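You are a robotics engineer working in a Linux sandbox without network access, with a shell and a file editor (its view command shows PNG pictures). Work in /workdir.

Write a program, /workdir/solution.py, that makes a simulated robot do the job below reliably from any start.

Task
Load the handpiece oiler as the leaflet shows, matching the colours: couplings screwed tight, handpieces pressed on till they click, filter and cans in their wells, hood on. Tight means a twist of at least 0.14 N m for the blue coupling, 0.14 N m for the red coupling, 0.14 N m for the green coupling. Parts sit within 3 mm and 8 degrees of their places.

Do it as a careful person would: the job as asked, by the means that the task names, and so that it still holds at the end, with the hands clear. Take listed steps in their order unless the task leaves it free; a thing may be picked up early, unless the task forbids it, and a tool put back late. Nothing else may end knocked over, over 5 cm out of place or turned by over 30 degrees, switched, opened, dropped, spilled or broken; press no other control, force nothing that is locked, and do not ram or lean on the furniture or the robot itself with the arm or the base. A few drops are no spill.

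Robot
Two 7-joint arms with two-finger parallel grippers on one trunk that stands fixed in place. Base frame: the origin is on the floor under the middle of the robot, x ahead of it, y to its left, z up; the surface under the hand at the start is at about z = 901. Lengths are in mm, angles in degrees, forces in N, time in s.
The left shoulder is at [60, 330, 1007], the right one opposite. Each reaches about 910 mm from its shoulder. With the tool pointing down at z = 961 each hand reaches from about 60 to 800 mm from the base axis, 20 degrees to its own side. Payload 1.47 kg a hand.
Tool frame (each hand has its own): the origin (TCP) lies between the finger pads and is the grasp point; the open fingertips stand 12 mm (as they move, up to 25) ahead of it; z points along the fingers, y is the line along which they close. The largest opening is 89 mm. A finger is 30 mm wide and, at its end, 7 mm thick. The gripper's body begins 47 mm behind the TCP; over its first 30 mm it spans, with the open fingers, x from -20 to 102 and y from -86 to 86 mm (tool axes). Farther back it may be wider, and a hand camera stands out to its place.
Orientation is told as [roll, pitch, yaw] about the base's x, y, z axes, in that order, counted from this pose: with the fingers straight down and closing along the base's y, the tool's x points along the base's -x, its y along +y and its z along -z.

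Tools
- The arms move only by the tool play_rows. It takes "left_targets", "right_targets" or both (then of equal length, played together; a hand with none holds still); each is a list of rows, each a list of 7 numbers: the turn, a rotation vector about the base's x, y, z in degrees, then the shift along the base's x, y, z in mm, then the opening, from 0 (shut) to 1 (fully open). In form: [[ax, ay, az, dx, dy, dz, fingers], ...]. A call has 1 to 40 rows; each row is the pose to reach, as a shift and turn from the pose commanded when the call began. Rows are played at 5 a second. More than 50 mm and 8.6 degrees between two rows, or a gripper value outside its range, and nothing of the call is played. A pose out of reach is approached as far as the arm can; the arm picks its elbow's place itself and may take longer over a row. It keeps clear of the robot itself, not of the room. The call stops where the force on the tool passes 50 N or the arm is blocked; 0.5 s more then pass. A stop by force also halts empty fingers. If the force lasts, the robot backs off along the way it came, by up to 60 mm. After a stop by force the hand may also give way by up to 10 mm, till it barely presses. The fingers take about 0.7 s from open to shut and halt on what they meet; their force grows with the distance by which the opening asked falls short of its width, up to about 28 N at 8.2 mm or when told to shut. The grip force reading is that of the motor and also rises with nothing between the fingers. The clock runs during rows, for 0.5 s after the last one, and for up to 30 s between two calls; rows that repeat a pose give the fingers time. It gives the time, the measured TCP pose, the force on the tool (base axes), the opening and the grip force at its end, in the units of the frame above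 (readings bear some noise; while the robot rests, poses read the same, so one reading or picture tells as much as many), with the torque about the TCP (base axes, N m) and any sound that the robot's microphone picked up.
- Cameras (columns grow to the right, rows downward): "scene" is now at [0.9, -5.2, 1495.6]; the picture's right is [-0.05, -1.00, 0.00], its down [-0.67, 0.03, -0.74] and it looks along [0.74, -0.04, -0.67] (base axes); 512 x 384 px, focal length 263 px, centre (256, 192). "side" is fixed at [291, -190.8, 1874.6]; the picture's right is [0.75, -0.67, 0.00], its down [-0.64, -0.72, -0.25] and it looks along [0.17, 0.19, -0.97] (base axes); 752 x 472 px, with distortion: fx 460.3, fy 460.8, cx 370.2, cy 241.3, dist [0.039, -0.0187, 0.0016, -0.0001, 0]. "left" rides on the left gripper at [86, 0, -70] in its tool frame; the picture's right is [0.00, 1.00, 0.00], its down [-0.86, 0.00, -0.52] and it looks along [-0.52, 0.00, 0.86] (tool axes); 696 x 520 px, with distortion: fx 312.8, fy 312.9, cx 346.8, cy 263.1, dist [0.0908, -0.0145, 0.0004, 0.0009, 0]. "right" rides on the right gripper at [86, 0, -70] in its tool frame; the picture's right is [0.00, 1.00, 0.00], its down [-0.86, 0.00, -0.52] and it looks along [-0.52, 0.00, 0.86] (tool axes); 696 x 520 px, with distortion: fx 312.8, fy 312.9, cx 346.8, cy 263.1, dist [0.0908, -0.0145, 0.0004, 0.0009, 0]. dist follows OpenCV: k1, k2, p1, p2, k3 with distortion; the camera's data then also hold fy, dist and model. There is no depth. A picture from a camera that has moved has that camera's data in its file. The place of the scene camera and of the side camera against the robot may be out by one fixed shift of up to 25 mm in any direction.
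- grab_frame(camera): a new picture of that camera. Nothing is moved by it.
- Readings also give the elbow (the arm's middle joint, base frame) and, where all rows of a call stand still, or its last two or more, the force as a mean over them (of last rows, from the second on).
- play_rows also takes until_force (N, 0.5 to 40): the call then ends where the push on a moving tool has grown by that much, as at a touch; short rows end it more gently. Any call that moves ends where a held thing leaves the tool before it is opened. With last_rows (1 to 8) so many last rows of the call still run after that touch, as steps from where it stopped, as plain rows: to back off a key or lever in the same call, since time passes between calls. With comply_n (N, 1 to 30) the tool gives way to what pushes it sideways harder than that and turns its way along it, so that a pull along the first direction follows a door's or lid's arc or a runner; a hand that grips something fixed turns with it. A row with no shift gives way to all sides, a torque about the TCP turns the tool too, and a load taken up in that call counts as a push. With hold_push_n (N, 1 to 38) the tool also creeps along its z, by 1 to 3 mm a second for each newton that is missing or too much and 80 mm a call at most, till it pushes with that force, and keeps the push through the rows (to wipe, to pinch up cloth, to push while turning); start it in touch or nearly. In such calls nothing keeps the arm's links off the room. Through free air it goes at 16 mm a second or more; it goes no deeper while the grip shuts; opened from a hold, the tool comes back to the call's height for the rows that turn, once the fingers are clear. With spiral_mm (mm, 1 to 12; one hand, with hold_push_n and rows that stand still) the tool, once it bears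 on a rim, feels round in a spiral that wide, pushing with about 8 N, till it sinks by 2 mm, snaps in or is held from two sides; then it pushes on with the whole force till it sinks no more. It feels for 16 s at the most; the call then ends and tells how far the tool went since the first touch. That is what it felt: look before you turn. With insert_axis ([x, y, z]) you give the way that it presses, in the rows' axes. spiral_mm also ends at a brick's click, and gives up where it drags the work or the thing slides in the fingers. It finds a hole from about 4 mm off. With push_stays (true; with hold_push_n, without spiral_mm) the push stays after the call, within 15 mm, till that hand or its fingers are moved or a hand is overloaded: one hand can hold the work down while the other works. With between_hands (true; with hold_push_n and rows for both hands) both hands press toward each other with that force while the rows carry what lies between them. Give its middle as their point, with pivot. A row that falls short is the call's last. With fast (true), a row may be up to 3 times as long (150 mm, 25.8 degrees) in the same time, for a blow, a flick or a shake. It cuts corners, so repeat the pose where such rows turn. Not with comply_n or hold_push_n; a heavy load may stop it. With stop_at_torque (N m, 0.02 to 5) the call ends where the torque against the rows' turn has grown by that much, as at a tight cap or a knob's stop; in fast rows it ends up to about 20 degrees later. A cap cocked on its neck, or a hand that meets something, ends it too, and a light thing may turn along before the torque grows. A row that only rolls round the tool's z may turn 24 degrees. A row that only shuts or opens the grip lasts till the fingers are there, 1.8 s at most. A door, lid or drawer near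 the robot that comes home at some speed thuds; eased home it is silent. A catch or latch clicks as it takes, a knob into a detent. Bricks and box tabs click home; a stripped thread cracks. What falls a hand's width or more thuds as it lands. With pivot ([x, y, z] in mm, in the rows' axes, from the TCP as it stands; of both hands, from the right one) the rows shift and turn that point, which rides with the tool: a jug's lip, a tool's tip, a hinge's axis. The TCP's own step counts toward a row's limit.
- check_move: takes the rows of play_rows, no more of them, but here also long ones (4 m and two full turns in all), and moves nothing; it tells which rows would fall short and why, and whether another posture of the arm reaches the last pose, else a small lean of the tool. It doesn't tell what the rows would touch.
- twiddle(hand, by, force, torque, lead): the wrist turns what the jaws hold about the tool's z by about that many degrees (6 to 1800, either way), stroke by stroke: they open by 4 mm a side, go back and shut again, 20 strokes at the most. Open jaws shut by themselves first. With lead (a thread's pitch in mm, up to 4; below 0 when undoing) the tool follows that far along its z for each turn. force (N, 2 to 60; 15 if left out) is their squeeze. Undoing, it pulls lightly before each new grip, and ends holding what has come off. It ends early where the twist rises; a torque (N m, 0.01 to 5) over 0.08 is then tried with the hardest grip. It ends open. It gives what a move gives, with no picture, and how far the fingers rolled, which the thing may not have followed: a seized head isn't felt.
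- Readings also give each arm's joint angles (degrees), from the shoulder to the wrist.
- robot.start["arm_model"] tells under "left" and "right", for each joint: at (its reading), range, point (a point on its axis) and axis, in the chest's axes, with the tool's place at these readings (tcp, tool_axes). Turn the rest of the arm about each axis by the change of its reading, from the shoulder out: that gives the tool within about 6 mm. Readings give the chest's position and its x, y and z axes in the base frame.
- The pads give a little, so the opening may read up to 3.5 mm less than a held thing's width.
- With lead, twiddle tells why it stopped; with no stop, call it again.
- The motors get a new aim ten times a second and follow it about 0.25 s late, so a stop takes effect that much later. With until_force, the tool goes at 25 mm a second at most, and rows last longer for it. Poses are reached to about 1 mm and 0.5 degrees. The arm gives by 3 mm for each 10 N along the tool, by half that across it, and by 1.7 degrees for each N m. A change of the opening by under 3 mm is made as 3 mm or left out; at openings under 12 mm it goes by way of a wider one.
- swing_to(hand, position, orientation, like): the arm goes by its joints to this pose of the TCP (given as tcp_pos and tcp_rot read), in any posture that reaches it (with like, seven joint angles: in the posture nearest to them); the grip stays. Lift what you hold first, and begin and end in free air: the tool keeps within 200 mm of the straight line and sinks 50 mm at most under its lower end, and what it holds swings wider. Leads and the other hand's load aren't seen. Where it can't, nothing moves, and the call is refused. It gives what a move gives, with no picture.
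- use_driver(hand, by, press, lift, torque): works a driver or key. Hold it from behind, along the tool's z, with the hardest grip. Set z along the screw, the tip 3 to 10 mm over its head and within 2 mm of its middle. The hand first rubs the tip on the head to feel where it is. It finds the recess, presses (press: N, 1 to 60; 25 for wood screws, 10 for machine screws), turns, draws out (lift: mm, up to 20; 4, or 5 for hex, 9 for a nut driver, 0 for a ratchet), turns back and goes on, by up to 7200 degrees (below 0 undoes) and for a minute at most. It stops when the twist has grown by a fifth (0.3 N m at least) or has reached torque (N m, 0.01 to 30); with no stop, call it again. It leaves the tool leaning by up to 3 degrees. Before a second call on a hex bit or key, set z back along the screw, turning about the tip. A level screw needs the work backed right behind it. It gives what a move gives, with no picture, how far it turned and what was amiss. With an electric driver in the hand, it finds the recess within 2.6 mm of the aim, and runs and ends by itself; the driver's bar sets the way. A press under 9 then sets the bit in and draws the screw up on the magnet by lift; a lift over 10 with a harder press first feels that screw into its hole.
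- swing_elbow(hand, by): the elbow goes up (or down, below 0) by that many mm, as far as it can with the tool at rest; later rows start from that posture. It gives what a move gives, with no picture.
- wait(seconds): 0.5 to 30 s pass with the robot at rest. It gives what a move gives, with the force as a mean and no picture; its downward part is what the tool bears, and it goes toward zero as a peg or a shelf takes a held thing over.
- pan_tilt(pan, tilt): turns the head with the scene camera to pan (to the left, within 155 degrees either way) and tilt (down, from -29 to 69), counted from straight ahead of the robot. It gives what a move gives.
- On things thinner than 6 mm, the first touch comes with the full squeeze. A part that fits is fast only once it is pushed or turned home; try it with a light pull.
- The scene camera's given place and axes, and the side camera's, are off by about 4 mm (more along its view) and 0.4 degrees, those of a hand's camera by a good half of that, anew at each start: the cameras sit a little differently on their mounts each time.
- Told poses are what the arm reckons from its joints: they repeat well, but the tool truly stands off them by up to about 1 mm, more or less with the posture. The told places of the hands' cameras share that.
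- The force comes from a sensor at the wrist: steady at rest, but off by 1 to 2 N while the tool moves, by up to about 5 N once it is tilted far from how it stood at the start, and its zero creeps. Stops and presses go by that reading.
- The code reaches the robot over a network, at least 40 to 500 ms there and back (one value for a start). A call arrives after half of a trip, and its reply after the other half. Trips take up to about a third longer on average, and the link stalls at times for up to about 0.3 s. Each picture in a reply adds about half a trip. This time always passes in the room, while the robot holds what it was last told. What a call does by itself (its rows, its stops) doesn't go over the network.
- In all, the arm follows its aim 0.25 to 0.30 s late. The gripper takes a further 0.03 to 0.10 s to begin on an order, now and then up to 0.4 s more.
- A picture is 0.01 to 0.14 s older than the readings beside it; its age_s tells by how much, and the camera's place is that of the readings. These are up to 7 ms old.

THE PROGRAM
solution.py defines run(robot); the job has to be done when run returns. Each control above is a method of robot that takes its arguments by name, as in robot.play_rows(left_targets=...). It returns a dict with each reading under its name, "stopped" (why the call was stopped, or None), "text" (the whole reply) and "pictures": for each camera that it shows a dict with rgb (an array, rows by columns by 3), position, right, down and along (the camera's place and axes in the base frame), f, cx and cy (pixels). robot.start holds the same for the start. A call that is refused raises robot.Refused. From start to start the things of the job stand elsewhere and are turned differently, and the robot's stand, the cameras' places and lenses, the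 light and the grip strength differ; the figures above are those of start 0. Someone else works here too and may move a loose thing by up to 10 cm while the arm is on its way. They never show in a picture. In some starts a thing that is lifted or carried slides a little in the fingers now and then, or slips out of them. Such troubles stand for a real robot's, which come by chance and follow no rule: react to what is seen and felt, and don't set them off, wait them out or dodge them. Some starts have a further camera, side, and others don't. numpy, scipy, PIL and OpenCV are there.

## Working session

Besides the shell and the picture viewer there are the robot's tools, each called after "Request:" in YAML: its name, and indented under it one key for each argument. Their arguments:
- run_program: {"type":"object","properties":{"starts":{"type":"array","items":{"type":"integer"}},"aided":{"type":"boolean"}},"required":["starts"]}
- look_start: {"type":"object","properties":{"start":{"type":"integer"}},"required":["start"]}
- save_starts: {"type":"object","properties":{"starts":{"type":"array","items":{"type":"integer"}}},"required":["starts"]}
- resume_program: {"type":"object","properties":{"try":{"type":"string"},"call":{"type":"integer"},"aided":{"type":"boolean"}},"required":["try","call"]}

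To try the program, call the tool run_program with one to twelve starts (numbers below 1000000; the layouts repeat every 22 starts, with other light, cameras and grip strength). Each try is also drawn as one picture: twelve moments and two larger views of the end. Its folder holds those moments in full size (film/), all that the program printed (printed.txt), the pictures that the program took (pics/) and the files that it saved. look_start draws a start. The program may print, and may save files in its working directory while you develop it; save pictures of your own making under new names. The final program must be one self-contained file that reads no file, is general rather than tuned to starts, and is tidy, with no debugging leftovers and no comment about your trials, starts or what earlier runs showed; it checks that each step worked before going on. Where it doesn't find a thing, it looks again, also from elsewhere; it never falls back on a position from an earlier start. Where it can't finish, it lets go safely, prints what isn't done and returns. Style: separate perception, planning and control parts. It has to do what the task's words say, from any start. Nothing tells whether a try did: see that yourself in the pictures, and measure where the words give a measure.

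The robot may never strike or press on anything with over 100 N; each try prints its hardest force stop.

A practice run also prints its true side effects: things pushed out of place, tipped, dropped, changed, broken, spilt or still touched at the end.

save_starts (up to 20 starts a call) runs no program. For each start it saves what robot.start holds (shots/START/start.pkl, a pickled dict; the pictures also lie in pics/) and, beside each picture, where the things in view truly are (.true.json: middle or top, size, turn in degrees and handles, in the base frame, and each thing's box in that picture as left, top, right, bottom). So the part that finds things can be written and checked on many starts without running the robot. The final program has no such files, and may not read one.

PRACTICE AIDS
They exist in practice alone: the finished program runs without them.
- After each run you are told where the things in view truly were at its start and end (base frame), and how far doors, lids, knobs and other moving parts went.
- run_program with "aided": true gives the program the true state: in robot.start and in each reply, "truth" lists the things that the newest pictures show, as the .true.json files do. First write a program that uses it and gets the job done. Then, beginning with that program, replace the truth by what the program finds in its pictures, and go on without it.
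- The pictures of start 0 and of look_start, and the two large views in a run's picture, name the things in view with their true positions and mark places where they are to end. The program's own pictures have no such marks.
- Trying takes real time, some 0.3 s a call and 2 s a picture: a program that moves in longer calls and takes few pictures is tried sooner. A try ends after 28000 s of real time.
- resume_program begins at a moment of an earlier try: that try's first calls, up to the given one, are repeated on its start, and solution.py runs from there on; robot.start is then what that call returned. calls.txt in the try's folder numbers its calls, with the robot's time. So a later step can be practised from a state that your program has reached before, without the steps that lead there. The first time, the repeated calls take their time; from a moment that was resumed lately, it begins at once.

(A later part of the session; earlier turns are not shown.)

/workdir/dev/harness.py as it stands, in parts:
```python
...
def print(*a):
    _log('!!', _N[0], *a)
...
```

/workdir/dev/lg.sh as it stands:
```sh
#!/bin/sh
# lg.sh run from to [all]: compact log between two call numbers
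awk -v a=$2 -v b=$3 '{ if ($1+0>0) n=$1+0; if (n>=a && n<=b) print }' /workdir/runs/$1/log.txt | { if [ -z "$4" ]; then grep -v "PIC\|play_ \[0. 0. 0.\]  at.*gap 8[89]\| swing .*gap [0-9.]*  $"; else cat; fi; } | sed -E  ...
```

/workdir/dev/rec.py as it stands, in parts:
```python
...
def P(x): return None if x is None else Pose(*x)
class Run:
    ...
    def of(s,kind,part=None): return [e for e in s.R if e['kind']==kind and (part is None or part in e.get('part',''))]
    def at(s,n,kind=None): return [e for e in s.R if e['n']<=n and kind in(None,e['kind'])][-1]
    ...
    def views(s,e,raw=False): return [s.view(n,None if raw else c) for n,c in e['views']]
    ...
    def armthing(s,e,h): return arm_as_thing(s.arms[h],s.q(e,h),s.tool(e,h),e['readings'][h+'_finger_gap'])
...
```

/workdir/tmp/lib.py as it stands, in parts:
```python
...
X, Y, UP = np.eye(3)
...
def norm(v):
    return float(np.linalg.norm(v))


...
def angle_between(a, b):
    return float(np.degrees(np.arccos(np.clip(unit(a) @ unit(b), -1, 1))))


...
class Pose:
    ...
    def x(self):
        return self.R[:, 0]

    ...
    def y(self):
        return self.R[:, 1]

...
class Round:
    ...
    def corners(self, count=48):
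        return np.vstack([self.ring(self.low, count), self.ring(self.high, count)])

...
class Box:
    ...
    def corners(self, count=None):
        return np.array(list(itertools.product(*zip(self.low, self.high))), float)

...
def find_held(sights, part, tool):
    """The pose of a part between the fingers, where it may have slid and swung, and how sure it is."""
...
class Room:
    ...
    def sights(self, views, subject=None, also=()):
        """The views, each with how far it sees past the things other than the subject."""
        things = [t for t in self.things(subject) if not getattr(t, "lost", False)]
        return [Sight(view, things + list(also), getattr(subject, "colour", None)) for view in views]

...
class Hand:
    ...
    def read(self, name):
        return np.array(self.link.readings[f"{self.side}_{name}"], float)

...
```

Request:
run_program:
  starts: [0,1,6,9,12,16,18,20]
  aided: true

```text
start 0: the program ran to its end; ended at 1775 s after 842 calls; force stops 0; side effects: oiler oil is still touched; picture: runs/015_start0/film.png
truly, at the start (base frame, mm): oil can middle [602.0, 87.0, 963.0], turned -95.0 degrees; cleaner can middle [447.0, 62.0, 955.0], turned 175.0 degrees; mist filter middle [515.0, 195.0, 935.0], turned -177.0 degrees; splash hood middle [700.0, 134.0, 978.0], turned -95.0 degrees; blue coupling middle [438.0, -26.0, 913.0], turned -79.0 degrees; blue-ringed handpiece middle [626.0, -210.0, 958.0], turned -120.0 degrees; red coupling middle [438.0, -249.0, 918.0], turned 139.0 degrees; red-ringed handpiece middle [622.0, -269.0, 958.0], turned -95.0 degrees; green coupling middle [456.0, -328.0, 921.0], turned 170.0 degrees; green-ringed handpiece middle [617.0, -329.0, 958.0], turned -70.0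 degrees; handpiece oiler middle [603.0, -65.0, 938.0], turned -95.0 degrees; handpiece board middle [598.0, -65.0, 916.0], turned -95.0 degrees
truly, at the end (base frame, mm): oil can middle [350.0, -59.0, 1000.0], turned -97.0 degrees; cleaner can middle [647.0, -129.0, 998.0], turned 155.0 degrees; mist filter middle [651.0, -70.0, 970.0], turned 164.0 degrees; splash hood middle [700.0, 134.0, 978.0], turned -95.0 degrees; blue coupling middle [573.0, -9.0, 967.0], turned -28.0 degrees; blue-ringed handpiece middle [576.0, -10.0, 1011.0], turned -95.0 degrees; red coupling middle [568.0, -63.0, 967.0], turned -53.0 degrees; red-ringed handpiece middle [571.0, -63.0, 1011.0], turned -99.0 degrees; green coupling middle [564.0, -117.0, 967.0], turned -33.0 degrees; green-ringed handpiece middle [567.0, -117.0, 1011.0], turned -93.0 degrees; handpiece oiler middle [603.0, -66.0, 938.0], turned -95.0 degrees; handpiece board middle [598.0, -65.0, 916.0], turned -95.0 degrees; rumpled scrub top middle [628.0, 416.0, 945.0], its own corners (two of the hem, then the upper outer ends) [[629.0, 322.0, 905.0], [610.0, 428.0, 903.0], [750.0, 325.0, 913.0], [563.0, 352.0, 902.0]], the middle of its top edge [669.0, 523.0, 906.0], 12% lying open

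start 1: the program ran to its end; ended at 1596 s after 802 calls; force stops 0; side effects: none; picture: runs/015_start1/film.png
truly, at the start (base frame, mm): oil can middle [519.0, 198.0, 956.0], turned -118.0 degrees; cleaner can middle [471.0, -38.0, 956.0], turned 134.0 degrees; mist filter middle [431.0, 96.0, 921.0], turned 134.0 degrees; splash hood middle [673.0, 196.0, 972.0], turned -88.0 degrees; blue coupling middle [402.0, -287.0, 907.0], turned -113.0 degrees; blue-ringed handpiece middle [640.0, -165.0, 951.0], turned -113.0 degrees; red coupling middle [728.0, -275.0, 914.0], turned 77.0 degrees; red-ringed handpiece middle [643.0, -226.0, 951.0], turned -88.0 degrees; green coupling middle [495.0, -173.0, 914.0], turned 43.0 degrees; green-ringed handpiece middle [645.0, -287.0, 951.0], turned -63.0 degrees; handpiece oiler middle [597.0, -20.0, 931.0], turned -88.0 degrees; handpiece board middle [591.0, -21.0, 908.0], turned -88.0 degrees
truly, at the end (base frame, mm): oil can middle [643.0, 42.0, 992.0], turned -130.0 degrees; cleaner can middle [648.0, -78.0, 992.0], turned 125.0 degrees; mist filter middle [645.0, -18.0, 964.0], turned 137.0 degrees; splash hood middle [561.0, -22.0, 1008.0], turned -87.0 degrees; blue coupling middle [559.0, 32.0, 961.0], turned 177.0 degrees; blue-ringed handpiece middle [562.0, 32.0, 1005.0], turned -87.0 degrees; red coupling middle [561.0, -22.0, 961.0], turned -91.0 degrees; red-ringed handpiece middle [564.0, -22.0, 1005.0], turned -92.0 degrees; green coupling middle [564.0, -76.0, 961.0], turned -83.0 degrees; green-ringed handpiece middle [567.0, -76.0, 1005.0], turned -84.0 degrees; rumpled scrub top middle [562.0, 460.0, 938.0], its own corners (two of the hem, then the upper outer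 ends) [[575.0, 367.0, 898.0], [543.0, 470.0, 896.0], [695.0, 386.0, 906.0], [506.0, 389.0, 895.0]], the middle of its top edge [590.0, 572.0, 899.0], 12% lying open; folded scrub top middle [638.0, -499.0, 923.0]; folded scrub top middle [632.0, -493.0, 904.0]

start 6: the program ran to its end; ended at 1595 s after 772 calls; force stops 0; side effects: none; picture: runs/015_start6/film.png
truly, at the start (base frame, mm): oil can middle [589.0, 173.0, 975.0], turned 101.0 degrees; cleaner can middle [472.0, 53.0, 975.0], turned -160.0 degrees; mist filter middle [625.0, 276.0, 944.0], turned -109.0 degrees; splash hood middle [707.0, 206.0, 992.0], turned -97.0 degrees; blue coupling middle [462.0, -276.0, 929.0], turned -73.0 degrees; blue-ringed handpiece middle [618.0, -149.0, 969.0], turned -122.0 degrees; red coupling middle [649.0, -287.0, 929.0], turned -23.0 degrees; red-ringed handpiece middle [612.0, -211.0, 969.0], turned -97.0 degrees; green coupling middle [526.0, 169.0, 929.0], turned -138.0 degrees; green-ringed handpiece middle [604.0, -272.0, 969.0], turned -72.0 degrees; handpiece oiler middle [599.0, 2.0, 948.0], turned -97.0 degrees; handpiece board middle [594.0, 3.0, 922.0], turned -97.0 degrees
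truly, at the end (base frame, mm): oil can middle [660.0, 61.0, 1014.0], turned 91.0 degrees; cleaner can middle [645.0, -70.0, 1014.0], turned -179.0 degrees; mist filter middle [653.0, -5.0, 984.0], turned -124.0 degrees; splash hood middle [560.0, 7.0, 1031.0], turned -97.0 degrees; blue coupling middle [567.0, 66.0, 980.0], turned 152.0 degrees; blue-ringed handpiece middle [571.0, 65.0, 1028.0], turned -93.0 degrees; red coupling middle [561.0, 6.0, 980.0], turned 127.0 degrees; red-ringed handpiece middle [564.0, 6.0, 1028.0], turned -101.0 degrees; green coupling middle [554.0, -53.0, 980.0], turned 57.0 degrees; green-ringed handpiece middle [557.0, -53.0, 1028.0], turned -98.0 degrees; folded scrub top middle [565.0, -477.0, 937.0]; folded scrub top middle [560.0, -471.0, 918.0]; rumpled scrub top middle [641.0, 482.0, 952.0], its own corners (two of the hem, then the upper outer ends) [[639.0, 388.0, 912.0], [624.0, 495.0, 910.0], [760.0, 388.0, 920.0], [574.0, 420.0, 909.0]], the middle of its top edge [686.0, 588.0, 913.0], 12% lying open

start 9: the program ran to its end; ended at 1531 s after 804 calls; force stops 0; side effects: none; picture: runs/015_start9/film.png
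truly, at the start (base frame, mm): oil can middle [621.0, 48.0, 973.0], turned -79.0 degrees; cleaner can middle [681.0, 109.0, 973.0], turned 42.0 degrees; mist filter middle [605.0, 158.0, 942.0], turned 16.0 degrees; splash hood middle [771.0, 61.0, 990.0], turned -104.0 degrees; blue coupling middle [468.0, -255.0, 926.0], turned -158.0 degrees; blue-ringed handpiece middle [644.0, -257.0, 966.0], turned -129.0 degrees; red coupling middle [514.0, 5.0, 918.0], turned 11.0 degrees; red-ringed handpiece middle [630.0, -313.0, 966.0], turned -104.0 degrees; green coupling middle [425.0, -341.0, 918.0], turned -44.0 degrees; green-ringed handpiece middle [615.0, -368.0, 966.0], turned -79.0 degrees; handpiece oiler middle [644.0, -114.0, 945.0], turned -104.0 degrees
truly, at the end (base frame, mm): oil can middle [713.0, -63.0, 1013.0], turned -78.0 degrees; cleaner can middle [680.0, -193.0, 1013.0], turned 14.0 degrees; mist filter middle [696.0, -127.0, 982.0], turned -16.0 degrees; splash hood middle [606.0, -104.0, 1030.0], turned -104.0 degrees; blue coupling middle [621.0, -46.0, 978.0], turned 177.0 degrees; blue-ringed handpiece middle [624.0, -47.0, 1027.0], turned -105.0 degrees; red coupling middle [606.0, -104.0, 978.0], turned 154.0 degrees; red-ringed handpiece middle [609.0, -105.0, 1027.0], turned -104.0 degrees; green coupling middle [591.0, -163.0, 978.0], turned 153.0 degrees; green-ringed handpiece middle [594.0, -164.0, 1027.0], turned -105.0 degrees; folded scrub top middle [546.0, -584.0, 933.0]; folded scrub top middle [542.0, -577.0, 914.0]

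start 12: the program ran to its end; ended at 1110 s after 574 calls; force stops 0; side effects: none; picture: runs/015_start12/film.png
truly, at the start (base frame, mm): oil can middle [640.0, 116.0, 956.0], turned -95.0 degrees; cleaner can middle [484.0, 337.0, 913.0], turned -175.0 degrees; mist filter middle [683.0, 254.0, 927.0], turned 2.0 degrees; splash hood middle [739.0, 163.0, 972.0], turned -95.0 degrees; blue coupling middle [503.0, -247.0, 913.0], turned 110.0 degrees; blue-ringed handpiece middle [662.0, -186.0, 950.0], turned -120.0 degrees; red coupling middle [510.0, -82.0, 912.0], turned -17.0 degrees; red-ringed handpiece middle [657.0, -246.0, 950.0], turned -95.0 degrees; green coupling middle [610.0, -293.0, 913.0], turned 100.0 degrees; green-ringed handpiece middle [651.0, -307.0, 950.0], turned -70.0 degrees; rumpled scrub top middle [666.0, 444.0, 933.0], its own corners (two of the hem, then the upper outer ends) [[668.0, 347.0, 896.0], [650.0, 455.0, 894.0], [791.0, 351.0, 904.0], [603.0, 378.0, 894.0]], the middle of its top edge [713.0, 550.0, 897.0], 12% lying open; handpiece oiler middle [639.0, -39.0, 930.0], turned -95.0 degrees; handpiece board middle [634.0, -39.0, 906.0], turned -95.0 degrees
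truly, at the end (base frame, mm): oil can middle [640.0, 116.0, 956.0], turned -95.0 degrees; cleaner can middle [484.0, 337.0, 913.0], turned -175.0 degrees; mist filter middle [683.0, 254.0, 927.0], turned 2.0 degrees; splash hood middle [739.0, 162.0, 972.0], turned -95.0 degrees; blue coupling middle [608.0, 19.0, 960.0], turned 86.0 degrees; blue-ringed handpiece middle [611.0, 19.0, 1005.0], turned -98.0 degrees; red coupling middle [603.0, -36.0, 960.0], turned 65.0 degrees; red-ringed handpiece middle [606.0, -37.0, 1005.0], turned -97.0 degrees; green coupling middle [598.0, -92.0, 960.0], turned 63.0 degrees; green-ringed handpiece middle [651.0, -307.0, 950.0], turned -70.0 degrees; handpiece oiler middle [639.0, -39.0, 930.0], turned -95.0 degrees; handpiece board middle [634.0, -39.0, 906.0], turned -95.0 degrees; leaflet middle [894.0, -85.0, 1021.0], turned -98.0 degrees

start 16: the program ran to its end; ended at 1654 s after 795 calls; force stops 0; side effects: none; picture: runs/015_start16/film.png
truly, at the start (base frame, mm): oil can middle [532.0, 160.0, 975.0], turned -162.0 degrees; cleaner can middle [357.0, 225.0, 930.0], turned 91.0 degrees; mist filter middle [481.0, -101.0, 944.0], turned -109.0 degrees; splash hood middle [670.0, 227.0, 992.0], turned -87.0 degrees; blue coupling middle [585.0, -232.0, 928.0], turned 162.0 degrees; blue-ringed handpiece middle [642.0, -135.0, 968.0], turned -112.0 degrees; red coupling middle [504.0, -166.0, 928.0], turned -49.0 degrees; red-ringed handpiece middle [645.0, -196.0, 968.0], turned -87.0 degrees; green coupling middle [467.0, -281.0, 921.0], turned 130.0 degrees; green-ringed handpiece middle [648.0, -257.0, 968.0], turned -62.0 degrees; handpiece oiler middle [598.0, 10.0, 947.0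], turned -87.0 degrees
truly, at the end (base frame, mm): oil can middle [648.0, 79.0, 1014.0], turned -159.0 degrees; cleaner can middle [655.0, -53.0, 1014.0], turned 147.0 degrees; mist filter middle [652.0, 13.0, 984.0], turned -121.0 degrees; splash hood middle [559.0, 7.0, 1031.0], turned -87.0 degrees; blue coupling middle [555.0, 67.0, 980.0], turned 174.0 degrees; blue-ringed handpiece middle [559.0, 68.0, 1028.0], turned -86.0 degrees; red coupling middle [559.0, 8.0, 980.0], turned 158.0 degrees; red-ringed handpiece middle [562.0, 8.0, 1028.0], turned -92.0 degrees; green coupling middle [562.0, -52.0, 980.0], turned 127.0 degrees; green-ringed handpiece middle [565.0, -52.0, 1028.0], turned -88.0 degrees; rumpled scrub top middle [559.0, 490.0, 951.0], its own corners (two of the hem, then the upper outer ends) [[572.0, 397.0, 911.0], [539.0, 500.0, 909.0], [692.0, 417.0, 919.0], [503.0, 418.0, 908.0]], the middle of its top edge [585.0, 602.0, 912.0], 12% lying open; folded scrub top middle [644.0, -468.0, 936.0]; folded scrub top middle [638.0, -463.0, 917.0]

start 18: the program ran to its end; ended at 1189 s after 529 calls; force stops 0; side effects: none; picture: runs/015_start18/film.png
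truly, at the start (base frame, mm): oil can middle [614.0, 135.0, 972.0], turned -1.0 degrees; cleaner can middle [481.0, 270.0, 964.0], turned 112.0 degrees; mist filter middle [526.0, 141.0, 934.0], turned -147.0 degrees; splash hood middle [776.0, 172.0, 988.0], turned -103.0 degrees; blue coupling middle [436.0, -249.0, 919.0], turned -96.0 degrees; blue-ringed handpiece middle [652.0, -171.0, 965.0], turned -128.0 degrees; red coupling middle [552.0, 72.0, 926.0], turned -5.0 degrees; red-ringed handpiece middle [639.0, -232.0, 965.0], turned -103.0 degrees; green coupling middle [568.0, -268.0, 926.0], turned 12.0 degrees; green-ringed handpiece middle [625.0, -292.0, 965.0], turned -78.0 degrees
truly, at the end (base frame, mm): oil can middle [614.0, 135.0, 972.0], turned -1.0 degrees; cleaner can middle [481.0, 270.0, 964.0], turned 112.0 degrees; mist filter middle [526.0, 141.0, 934.0], turned -147.0 degrees; splash hood middle [775.0, 172.0, 988.0], turned -103.0 degrees; blue coupling middle [624.0, 46.0, 976.0], turned -73.0 degrees; blue-ringed handpiece middle [628.0, 45.0, 1023.0], turned -101.0 degrees; red coupling middle [612.0, -11.0, 976.0], turned -55.0 degrees; red-ringed handpiece middle [638.0, -232.0, 965.0], turned -103.0 degrees; green coupling middle [599.0, -68.0, 976.0], turned -57.0 degrees; green-ringed handpiece middle [625.0, -292.0, 965.0], turned -78.0 degrees; handpiece oiler middle [649.0, -20.0, 945.0], turned -103.0 degrees; handpiece board middle [643.0, -18.0, 920.0], turned -103.0 degrees; leaflet middle [910.0, -43.0, 1034.0], turned -101.0 degrees; folded scrub top middle [565.0, -492.0, 934.0]; folded scrub top middle [560.0, -486.0, 915.0]

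start 20: the program ran to its end; ended at 1420 s after 749 calls; force stops 0; side effects: none; picture: runs/015_start20/film.png
truly, at the start (base frame, mm): oil can middle [557.0, 236.0, 965.0], turned 140.0 degrees; cleaner can middle [481.0, 287.0, 965.0], turned 76.0 degrees; mist filter middle [436.0, 124.0, 912.0], turned 96.0 degrees; splash hood middle [682.0, 275.0, 982.0], turned -85.0 degrees; blue coupling middle [551.0, -204.0, 918.0], turned -34.0 degrees; blue-ringed handpiece middle [665.0, -81.0, 958.0], turned -110.0 degrees; red coupling middle [477.0, -142.0, 910.0], turned 7.0 degrees; red-ringed handpiece middle [670.0, -140.0, 958.0], turned -85.0 degrees; green coupling middle [609.0, -241.0, 918.0], turned -116.0 degrees; green-ringed handpiece middle [675.0, -200.0, 958.0], turned -60.0 degrees; handpiece oiler middle [617.0, 60.0, 937.0], turned -85.0 degrees; handpiece board middle [611.0, 59.0, 910.0], turned -85.0 degrees
truly, at the end (base frame, mm): oil can middle [557.0, 236.0, 965.0], turned 140.0 degrees; cleaner can middle [481.0, 287.0, 965.0], turned 76.0 degrees; mist filter middle [436.0, 124.0, 912.0], turned 96.0 degrees; splash hood middle [681.0, 275.0, 982.0], turned -85.0 degrees; blue coupling middle [572.0, 117.0, 970.0], turned -13.0 degrees; blue-ringed handpiece middle [576.0, 117.0, 1019.0], turned -88.0 degrees; red coupling middle [577.0, 56.0, 970.0], turned -31.0 degrees; red-ringed handpiece middle [581.0, 57.0, 1019.0], turned -85.0 degrees; green coupling middle [582.0, -4.0, 970.0], turned 0.0 degrees; green-ringed handpiece middle [586.0, -4.0, 1019.0], turned -85.0 degrees; handpiece oiler middle [617.0, 60.0, 937.0], turned -85.0 degrees; handpiece board middle [611.0, 59.0, 910.0],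 turned -85.0 degrees; leaflet middle [862.0, 32.0, 1028.0], turned -84.0 degrees; rumpled scrub top middle [563.0, 539.0, 940.0], its own corners (two of the hem, then the upper outer ends) [[579.0, 446.0, 900.0], [543.0, 548.0, 898.0], [699.0, 469.0, 908.0], [510.0, 465.0, 898.0]], the middle of its top edge [586.0, 652.0, 901.0], 12% lying open
```

```bash
cd /workdir; cat > dev/tr.sh <<'E'
#!/bin/sh
for d in /workdir/runs/$1; do echo "== $(basename $d): $(grep -E '^!!' $d/log.txt | grep -v CRASH | sed 's/^!! //; s/Trouble: the //' | cut -c1-100 | tr '\n' '|')"; grep -A30 CRASH $d/log.txt | grep -E "Error" | grep -v "too much"; done
E
sh dev/tr.sh '015*'
```

```text
== 015_start0: 660 right hand has no free way.|751 right hand has no free way.|797 right hand has no free way.|842 right hand has no free way.|842 calls 842 sim 1775 s real 2416 s cpu 150 done 8|
== 015_start1: 55 blue coupling has slid too far in the fingers.|802 calls 802 sim 1596 s real 2258 s cpu 145 done 10|
== 015_start12: 457 Trouble: there is no room to turn the red handpiece.|496 Trouble: there is no room to turn the red handpiece.|535 Trouble: there is no room to turn the red handpiece.|574 Trouble: there is no room to turn the red handpiece.|574 calls 574 sim 1110 s real 1640 s cpu 108 done 4|
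== 015_start16: 717 Trouble: there is no way to get hold of the splash hood.|795 calls 795 sim 1654 s real 2287 s cpu 150 done 10|
== 015_start18: 411 Trouble: there is no room to turn the blue handpiece.|451 Trouble: there is no room to turn the blue handpiece.|490 Trouble: there is no room to turn the blue handpiece.|529 Trouble: there is no room to turn the blue handpiece.|529 calls 529 sim 1188 s real 1677 s cpu 130 done 3|
== 015_start20: 632 Trouble: there is no room to turn the green handpiece.|671 Trouble: there is no room to turn the green handpiece.|710 Trouble: there is no room to turn the green handpiece.|749 Trouble: there is no room to turn the green handpiece.|749 calls 749 sim 1420 s real 2055 s cpu 138 done 5|
== 015_start6: 736 splash hood isn't where it was.|772 calls 772 sim 1595 s real 2283 s cpu 142 done 10|
== 015_start9: 574 mist filter has slid too far in the fingers.|804 calls 804 sim 1531 s real 2177 s cpu 144 done 10|
```

```bash
cd /workdir && sh dev/lg.sh 015_start1 38 60 | grep -v "^ anchor" | cut -c1-185; echo; sh dev/lg.sh 015_start9 556 579 | grep -v "^ anchor" | cut -c1-185; echo; sh dev/lg.sh 015_start6 700 737 | grep -v "^ anchor" | cut -c1-185; grep -h "find .*handpiece.*seatoff" runs/015*/log.txt | sed -E 's/.*yaw ([-0-9.]+) seatoff.*yaw ([-0-9]+) .*/\1 \2/' | awk '{printf "%.0f ", $1-$2}'; echo;  grep -h -A12 "====.*handpiece" runs/015*/log.txt | grep -c PIC; python3 - <<'E'
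import glob,re
o=[]
for f in sorted(glob.glob('/workdir/runs/015*/log.txt')):
    L=open(f).read().split('\n')
    for i,l in enumerate(L):
        if 'next_move' in l and 'handpiece' in l:
            m=[x for x in L[i-3:i] if ' find ' in x]
            if m: y=re.findall(r'yaw ([-0-9.]+)',m[-1]); o.append(round(float(y[0])-float(y[1])))
print(o)
E
```

```text
38 70 r play_ [-5.2 -12.3 -54.2] uf4 at [403.4 -283.1 923.4] [0.1 -20.2 -114.1] F [-0.4 0.4 0.3] gap 40.0 
39 71 r play_ [0. 0. 0.] at [403.3 -283.0 923.5] [0.1 -20.2 -114.1] F [-0.6 0.3 0.5] gap 24.4 
40 73 r play_ [0. 0. 45.] at [403.0 -282.5 968.7] [0.2 -20.1 -114.1] F [-0.6 0.4 0.0] gap 24.4 
43 82 r play_ [0. 0. -27.1] uf4 at [542.3 41.4 988.8] [0.3 69.8 153.0] F [1.0 -0.8 0.9] gap 24.0 
 find_held blue coupling sure 0.87 slid [-0.2 -0. -4.] 6.0 foot [555.2 34. 965.9] tilt 6.0 az -25 yaw 152.8 seatoff [-3.2 1.4 23.1] | TRUE(53) err [0.8 0.2 -1.7] tilt 1 yaw -112
55 99 r play_ [0. 0. 45.] at [542.1 41.1 1033.9] [0.3 69.8 152.9] F [1.0 -1.0 0.7] gap 24.0 
!! 55 Trouble: the blue coupling has slid too far in the fingers.
58 115 r play_ [0. 0. -86.] uf4 at [310.6 -136.8 927.6] [-0.3 75.6 -87.7] F [-1.4 -2.6 3.4] gap 24.0 STOPF
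59 116 r play_ [0. 0. 0.] at [310.7 -136.9 927.6] [-0.5 75.6 -87.9] F [0.3 0.2 -0.8] gap 44.4 
60 118 r play_ [1.5 -32.4 41.7] at [312.0 -170.2 969.4] [-0.4 75.5 -87.8] F [0.2 0.2 -0.9] gap 44.4 

556 1096 r play_ [7.2 6. -54.2] uf4 at [599.7 151.8 975.7] [-0.2 20.0 -135.2] F [-0.2 -0.5 0.2] gap 47.5 
557 1097 r play_ [0. 0. 0.] at [599.8 151.7 975.7] [-0.3 20.0 -135.2] F [-0.2 -0.5 0.3] gap 31.0 
558 1099 r play_ [0. 0. 45.] at [600.3 151.5 1020.0] [-0.2 20.0 -135.2] F [-0.1 -0.3 -0.3] gap 31.0 
562 1108 r play_ [0. 0. -14.9] uf4 at [696.2 -134.9 1044.8] [0.0 20.1 -104.1] F [0.1 -0.2 0.0] gap 31.0 
 find_held mist filter sure 0.69 slid [4.6 -0.5 6.2] 10.5 foot [699.9 -120.9 977.8] tilt 10.6 az -105 yaw 30.5 seatoff [0.4 7.2 25.1] | TRUE(571) err [0.5 0.9 -4.7] tilt 1 yaw 137
574 1124 r play_ [0. 0. 45.] at [696.0 -135.3 1090.1] [0.0 20.2 -104.2] F [0.0 0.0 0.2] gap 31.0 
!! 574 Trouble: the mist filter has slid too far in the fingers.
577 1133 r play_ [0. 0. -117.8] uf4 at [349.1 -61.0 970.9] [-0.3 9.6 -134.4] F [-0.4 -0.1 0.7] gap 31.0 STOPF
578 1134 r play_ [0. 0. 0.] at [349.1 -61.0 970.8] [-0.3 9.5 -134.4] F [-0.2 0.0 0.3] gap 50.4 
579 1136 r play_ [-4.4 -4.7 77.9] at [344.2 -66.1 1048.8] [-0.3 9.6 -134.4] F [-0.2 -0.2 -0.2] gap 50.4 

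 find_held splash hood sure 0.92 slid [4.6 -0. 2.8] 1.8 foot [567.3 4.7 972.4] tilt 2.0 az 170 yaw -6.8 seatoff [6.6 -0.2 19.4] | TRUE(706) err [3.7 -0.8 0.6] tilt 1 yaw -7
707 1489 l play_ [-0.7 -0.1 0.6] uf8 at [558.1 5.8 1137.5] [-0.5 28.3 173.0] F [0.3 0.7 -2.1] gap 49.2 
708 1492 l play_ [0. 0. -22.3] uf4 at [558.0 6.1 1128.6] [0.0 28.6 173.3] F [0.2 0.9 -0.8] gap 49.2 STOPF
709 1499 l play_ [0. 0. 0.] {'hold_push_n': 8 'spiral_mm': 3 'insert_axis': [0 0 -1]} at [560.8 7.0 1121.1] [-0.1 28.3 173.5] F [-0.1 0.0 -1.0] gap 49.2 stopped in row 2 (left hand): it
710 1500 l play_ [-2.8 -1.3 16.2] at [557.6 6.1 1137.1] [-0.1 28.3 173.6] F [0.3 0.8 -2.3] gap 49.2 
 find_held splash hood sure 0.93 slid [4.6 -0. 2.8] 2.1 foot [566. 5. 971.8] tilt 2.3 az 169 yaw -6.5 seatoff [5.3 0. 18.8] | TRUE(718) err [4. -0.4 -0.] tilt 1 yaw -6
719 1511 l play_ [1. -0.3 0.5] uf8 at [558.5 5.2 1137.6] [-0.5 26.3 173.5] F [0.2 0.6 -2.2] gap 49.2 
720 1514 l play_ [0. 0. -22.3] uf4 at [558.9 5.5 1128.9] [-0.3 26.4 173.5] F [0.1 0.8 -0.8] gap 49.2 STOPF
721 1521 l play_ [0. 0. 0.] {'hold_push_n': 8 'spiral_mm': 3 'insert_axis': [0 0 -1]} at [562.3 6.4 1120.6] [-0.1 26.6 173.5] F [0.3 0.5 -0.7] gap 49.2 stopped in row 2 (left hand): it 
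722 1522 l play_ [0. 0. 0.] at [562.4 6.4 1120.6] [-0.1 26.6 173.5] F [0.3 0.6 0.9] gap 64.8 
724 1526 l play_ [-14.1 1.6 53.1] at [547.6 7.3 1174.0] [-0.1 26.6 173.4] F [0.4 0.8 0.9] gap 64.8 
 find_part sure 0.58
 find splash hood foot [627. 255.1 913.9] tilt 0.0 az 0 yaw 58.1 | TRUE(731) err [67. 248.1 -40.8] tilt 0 yaw -7
 next_move splash hood: l lean 29 cam 58 open 64 -> l lean 29 cam -6 open 64 seat True merit 2.0
732 1539 l play_ [0. 0. 0.] at [563.9 92.0 1172.2] [0.0 -0.2 -90.2] F [0.1 0.3 0.9] gap 64.8 
 shift_of None foot [627. 255.1 913.9] tilt 0.0 az 0 yaw 58.1 | TRUE(735) err [67. 248.1 -40.8] tilt 0 yaw -7
736 1543 l play_ [0. 0. 0.] at [618.4 241.0 1131.6] [0.0 29.9 -121.6] F [0.5 0.6 0.8] gap 64.8 
!! 736 Trouble: the splash hood isn't where it was.
-5 5 3 6 -1 7 6 1 3 8 3 9 -0 3 -2 -7 -2 -2 2 6 5 -1 5 4 3 4 5 -2 3 2 -6 1 2 -5 -4 -5 -11 2 0 3 -1 -1 2 2 
84
[0, 1, -1, 0, 1, -3, 3, 3, 0, 2, 2, 2, 2, 3, 0, -3, 4, 2, -1, 1, 0]
```

```bash
cd /workdir && cat > dev/t_held.py <<'E'
import os; os.environ['OMP_NUM_THREADS']='1'
import sys,time; sys.path[:0]=['/workdir/dev']
from rec import *
from multiprocessing import Pool
def mid(p,pose):
    l=np.vstack([s.corners(24) for s in p.solids]); return pose.at((l.min(0)+l.max(0))/2)
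def setup(r,e):
    room=r.room(e); p=room.P[e['part']]; v=r.views(e); side=v[-1].side
    return room,p,room.sights(v[:-1],p,[r.armthing(e,side)])+room.sights(v[-1:],p),P(e['tool'])
def one(d):
    r=Run(d); out=[]; st=[]
    for e in r.of('held'):
        room,p,S,tool=setup(r,e); t=e['truth'][p.name]
        o=e['truth']['handpiece oiler']; off=room.oiler.pose.p-[*o['centre'][:2],o['foot_top_z'][0]]
        c=t['centre']+off
        pose,s=find_held(S,p,tool)
        a,b=mid(p,p.pose)-c,mid(p,pose)-c; ta,tb=(angle_between(x.z,UP)-t['tilt'] for x in(p.pose,pose))
        st.append((p.kind,norm(a[:2]),norm(b[:2]),a[2],b[2],ta,tb,s))
        if max(norm(a),norm(b))>3.2 or max(abs(ta),abs(tb))>2.2 or s<.5: out.append('%d %s v%d prior %s %.0f fit %s %.0f s%.2f'%(e['n'],p.name,len(S),a,ta,b,tb,s))
    return os.path.basename(d),out,st
if __name__=='__main__':
    A=[]
    with Pool(2) as pool:
        for n,out,st in pool.imap(one,[d for a in sys.argv[1:] for d in sorted(glob.glob('/workdir/runs/'+a))]):
            A+=st
            if out: print(n,'; '.join(out))
    for k in('coupling','handpiece','filter','can','hood'):
        a=np.array([s[1:] for s in A if s[0]==k])
        if len(a): print(k,len(a),'rms xy0 xy z0 z t0 t',np.sqrt((a[:,:6]**2).mean(0)).round(2).tolist(),'sure',np.percentile(a[:,6],[0,50]).round(2).tolist())
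E
python3 dev/t_held.py '015*' '014*'
```

```text
015_start1 53 blue coupling v3 prior [ 2.9 -0.8 -1.4] -1 fit [ 1.1  0.2 -0.3] 5 s0.87; 113 blue coupling v3 prior [ 3.2 -1.4 -0.7] -5 fit [0.4 0.  0.2] 0 s0.83; 123 blue coupling v3 prior [-0.4  0.4  0.4] 0 fit [ 0.5 -0.   0. ] 5 s0.81; 230 red coupling v3 prior [-0.2 -1.   3.9] -6 fit [ 0.  -0.4 -0.3] -6 s0.84; 302 green coupling v3 prior [1.2 2.7 5.6] -6 fit [ 0.6 -0.4 -0.7] 2 s0.87; 770 splash hood v3 prior [1.4 1.2 6.6] -1 fit [1.5 1.7 4.3] 0 s0.93
015_start12 53 blue coupling v3 prior [ 0.1  0.3 -1.5] -5 fit [-0.3  0.5 -0.9] 1 s0.88; 63 blue coupling v3 prior [-0.7 -0.1 -0.2] -1 fit [-1.2  0.1 -0.7] 4 s0.82; 72 blue coupling v3 prior [-1.8  0.2  0.3] -6 fit [-1.5  0.1 -0.7] -5 s0.81; 255 green coupling v3 prior [-2.   0.1 -3. ] -8 fit [-2.7  0.2 -0.4] -5 s0.80
015_start16 156 red coupling v3 prior [ 0.3 -0.4  0.9] 0 fit [-2.8  0.4  0.7] 11 s0.67; 166 red coupling v3 prior [-2.5  0.5  1.4] -11 fit [-1.3  0.2  1. ] -4 s0.61; 177 red coupling v3 prior [-1.8  0.8 -0.3] -4 fit [-2.2  1.   0. ] 1 s0.60; 441 red handpiece v3 prior [ 1.2 -0.6  1.1] -2 fit [ 1.3  0.1 -0.3] -2 s0.75; 649 cleaner can v3 prior [-0.2 -0.3  2.7] -1 fit [-0.1  0.6  1.4] -0 s0.48; 770 splash hood v3 prior [-0.2  0.7 -0.1] 0 fit [4.  1.3 0.9] 3 s0.90; 780 splash hood v3 prior [3.4 0.9 0.3] -2 fit [2.8 1.1 1.9] -1 s0.83
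015_start18 74 blue coupling v3 prior [ 0.4 -0.7 -1. ] -3 fit [-0.1 -0.9 -1.3] -2 s0.87; 174 red coupling v3 prior [1.9 0.2 2.4] -4 fit [-0.3 -0.5 -0.5] -3 s0.86; 358 blue handpiece v3 prior [ 0.2 -0.9  1.8] -3 fit [ 2.8 -0.7 -0.6] 4 s0.75; 369 blue handpiece v3 prior [ 2.  -0.1 -0.1] -3 fit [ 0.1 -0.2 -0.3] -0 s0.74
015_start20 337 blue handpiece v3 prior [ 0.8 -0.4 16.6] -1 fit [-0.3  0.1 -0.6] 0 s0.77
015_start6 70 blue coupling v3 prior [-0.8  3.8 -1.8] -7 fit [-0.3 -0.3  0.6] -5 s0.80; 250 green coupling v3 prior [3.4 0.2 1. ] -9 fit [ 1.1 -0.1 -0.2] -8 s0.89; 437 red handpiece v3 prior [ 0.9 -0.4  0.4] -3 fit [ 1.3 -0.   0.7] -3 s0.78; 623 cleaner can v3 prior [0.5 0.6 4.8] 0 fit [-0.1  0.1  1.5] 0 s0.75; 667 oil can v3 prior [0.2 0.5 3.2] 0 fit [-0.4  0.6  1.1] 1 s0.65; 706 splash hood v3 prior [0.2 0.3 2.9] -1 fit [3.1 0.1 2.7] 1 s0.92; 718 splash hood v3 prior [1.  0.7 2.5] -1 fit [3.5 0.5 2.1] 1 s0.93
015_start9 54 blue coupling v3 prior [-0.4 -0.7 -0.9] 0 fit [ 0.5 -0.2 -0.4] 5 s0.79; 242 green coupling v3 prior [-0.3 -0.2 -1.5] -1 fit [-0.9 -0.3 -1. ] 9 s0.70; 253 green coupling v3 prior [-1.8 -0.2 -1.4] -10 fit [-0.4  0.2 -0.6] 1 s0.82; 345 blue handpiece v3 prior [0.8 1.5 0.4] -2 fit [1.1 5.5 0.4] 7 s0.65; 354 blue handpiece v3 prior [0.6 6.2 1.4] -9 fit [ 0.7  1.4 -0.7] -2 s0.71; 365 blue handpiece v3 prior [-0.   1.2 -0.3] -3 fit [ 0.2 -0.2 -0.1] -1 s0.73; 571 mist filter v3 prior [-0.3  0.2 -0.8] -1 fit [-0.4  1.6 -5.2] 10 s0.69; 771 splash hood v3 prior [-1.   0.7 -1.9] 0 fit [ 4.6 -0.6  0.2] 4 s0.94; 780 splash hood v3 prior [ 4.3 -0.7 -0.1] -4 fit [-1.2  0.7  0.8] 1 s0.94
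014_start0 88 blue coupling v3 prior [ 0.2  1.1 -0.6] -5 fit [ 1.1  1.4 -0.5] -1 s0.89
014_start1 53 blue coupling v3 prior [ 2.7 -1.1 -1.6] 0 fit [ 0.8 -0.2  0.4] 5 s0.92
014_start13 197 green coupling v3 prior [-3.   1.  -1.4] 0 fit [-0.2  2.1  0.7] 3 s0.78; 206 green coupling v3 prior [-0.   0.7  3.2] -11 fit [-1.3 -0.3  1.6] -5 s0.70; 215 green coupling v3 prior [-1.6  2.3  0.9] -2 fit [-0.9  2.5  1.4] 3 s0.85; 224 green coupling v3 prior [0.1 2.7 0.6] -4 fit [-1.   1.7  1.6] -0 s0.77
014_start5 300 blue handpiece v3 prior [0.6 0.3 0.8] 0 fit [ 3.5 -2.7  0. ] 9 s0.70; 311 blue handpiece v3 prior [1.5 0.5 1. ] -3 fit [ 2.  -1.6  0.5] 0 s0.72
014_start8 297 blue handpiece v3 prior [-1.5 -2.5 -1.1] -3 fit [ 0.7 -2.8 -1. ] -1 s0.77; 307 blue handpiece v3 prior [ 0.9 -2.9 -1. ] -2 fit [ 0.8 -3.2 -0.8] -1 s0.74
014_start9 162 red coupling v3 prior [-3.5 -0.4 -0.3] -4 fit [-0.6  0.6 -1.5] -3 s0.91
coupling 53 rms xy0 xy z0 z t0 t [1.85, 1.15, 1.46, 0.73, 3.83, 3.34] sure [0.6, 0.86]
handpiece 41 rms xy0 xy z0 z t0 t [1.63, 1.71, 2.74, 0.51, 1.87, 2.01] sure [0.65, 0.77]
filter 6 rms xy0 xy z0 z t0 t [1.09, 0.91, 0.76, 2.35, 0.54, 4.03] sure [0.57, 0.71]
can 9 rms xy0 xy z0 z t0 t [0.8, 0.72, 2.2, 1.11, 0.42, 0.52] sure [0.48, 0.67]
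hood 9 rms xy0 xy z0 z t0 t [2.25, 3.11, 2.8, 2.09, 1.48, 1.83] sure [0.83, 0.92]
```

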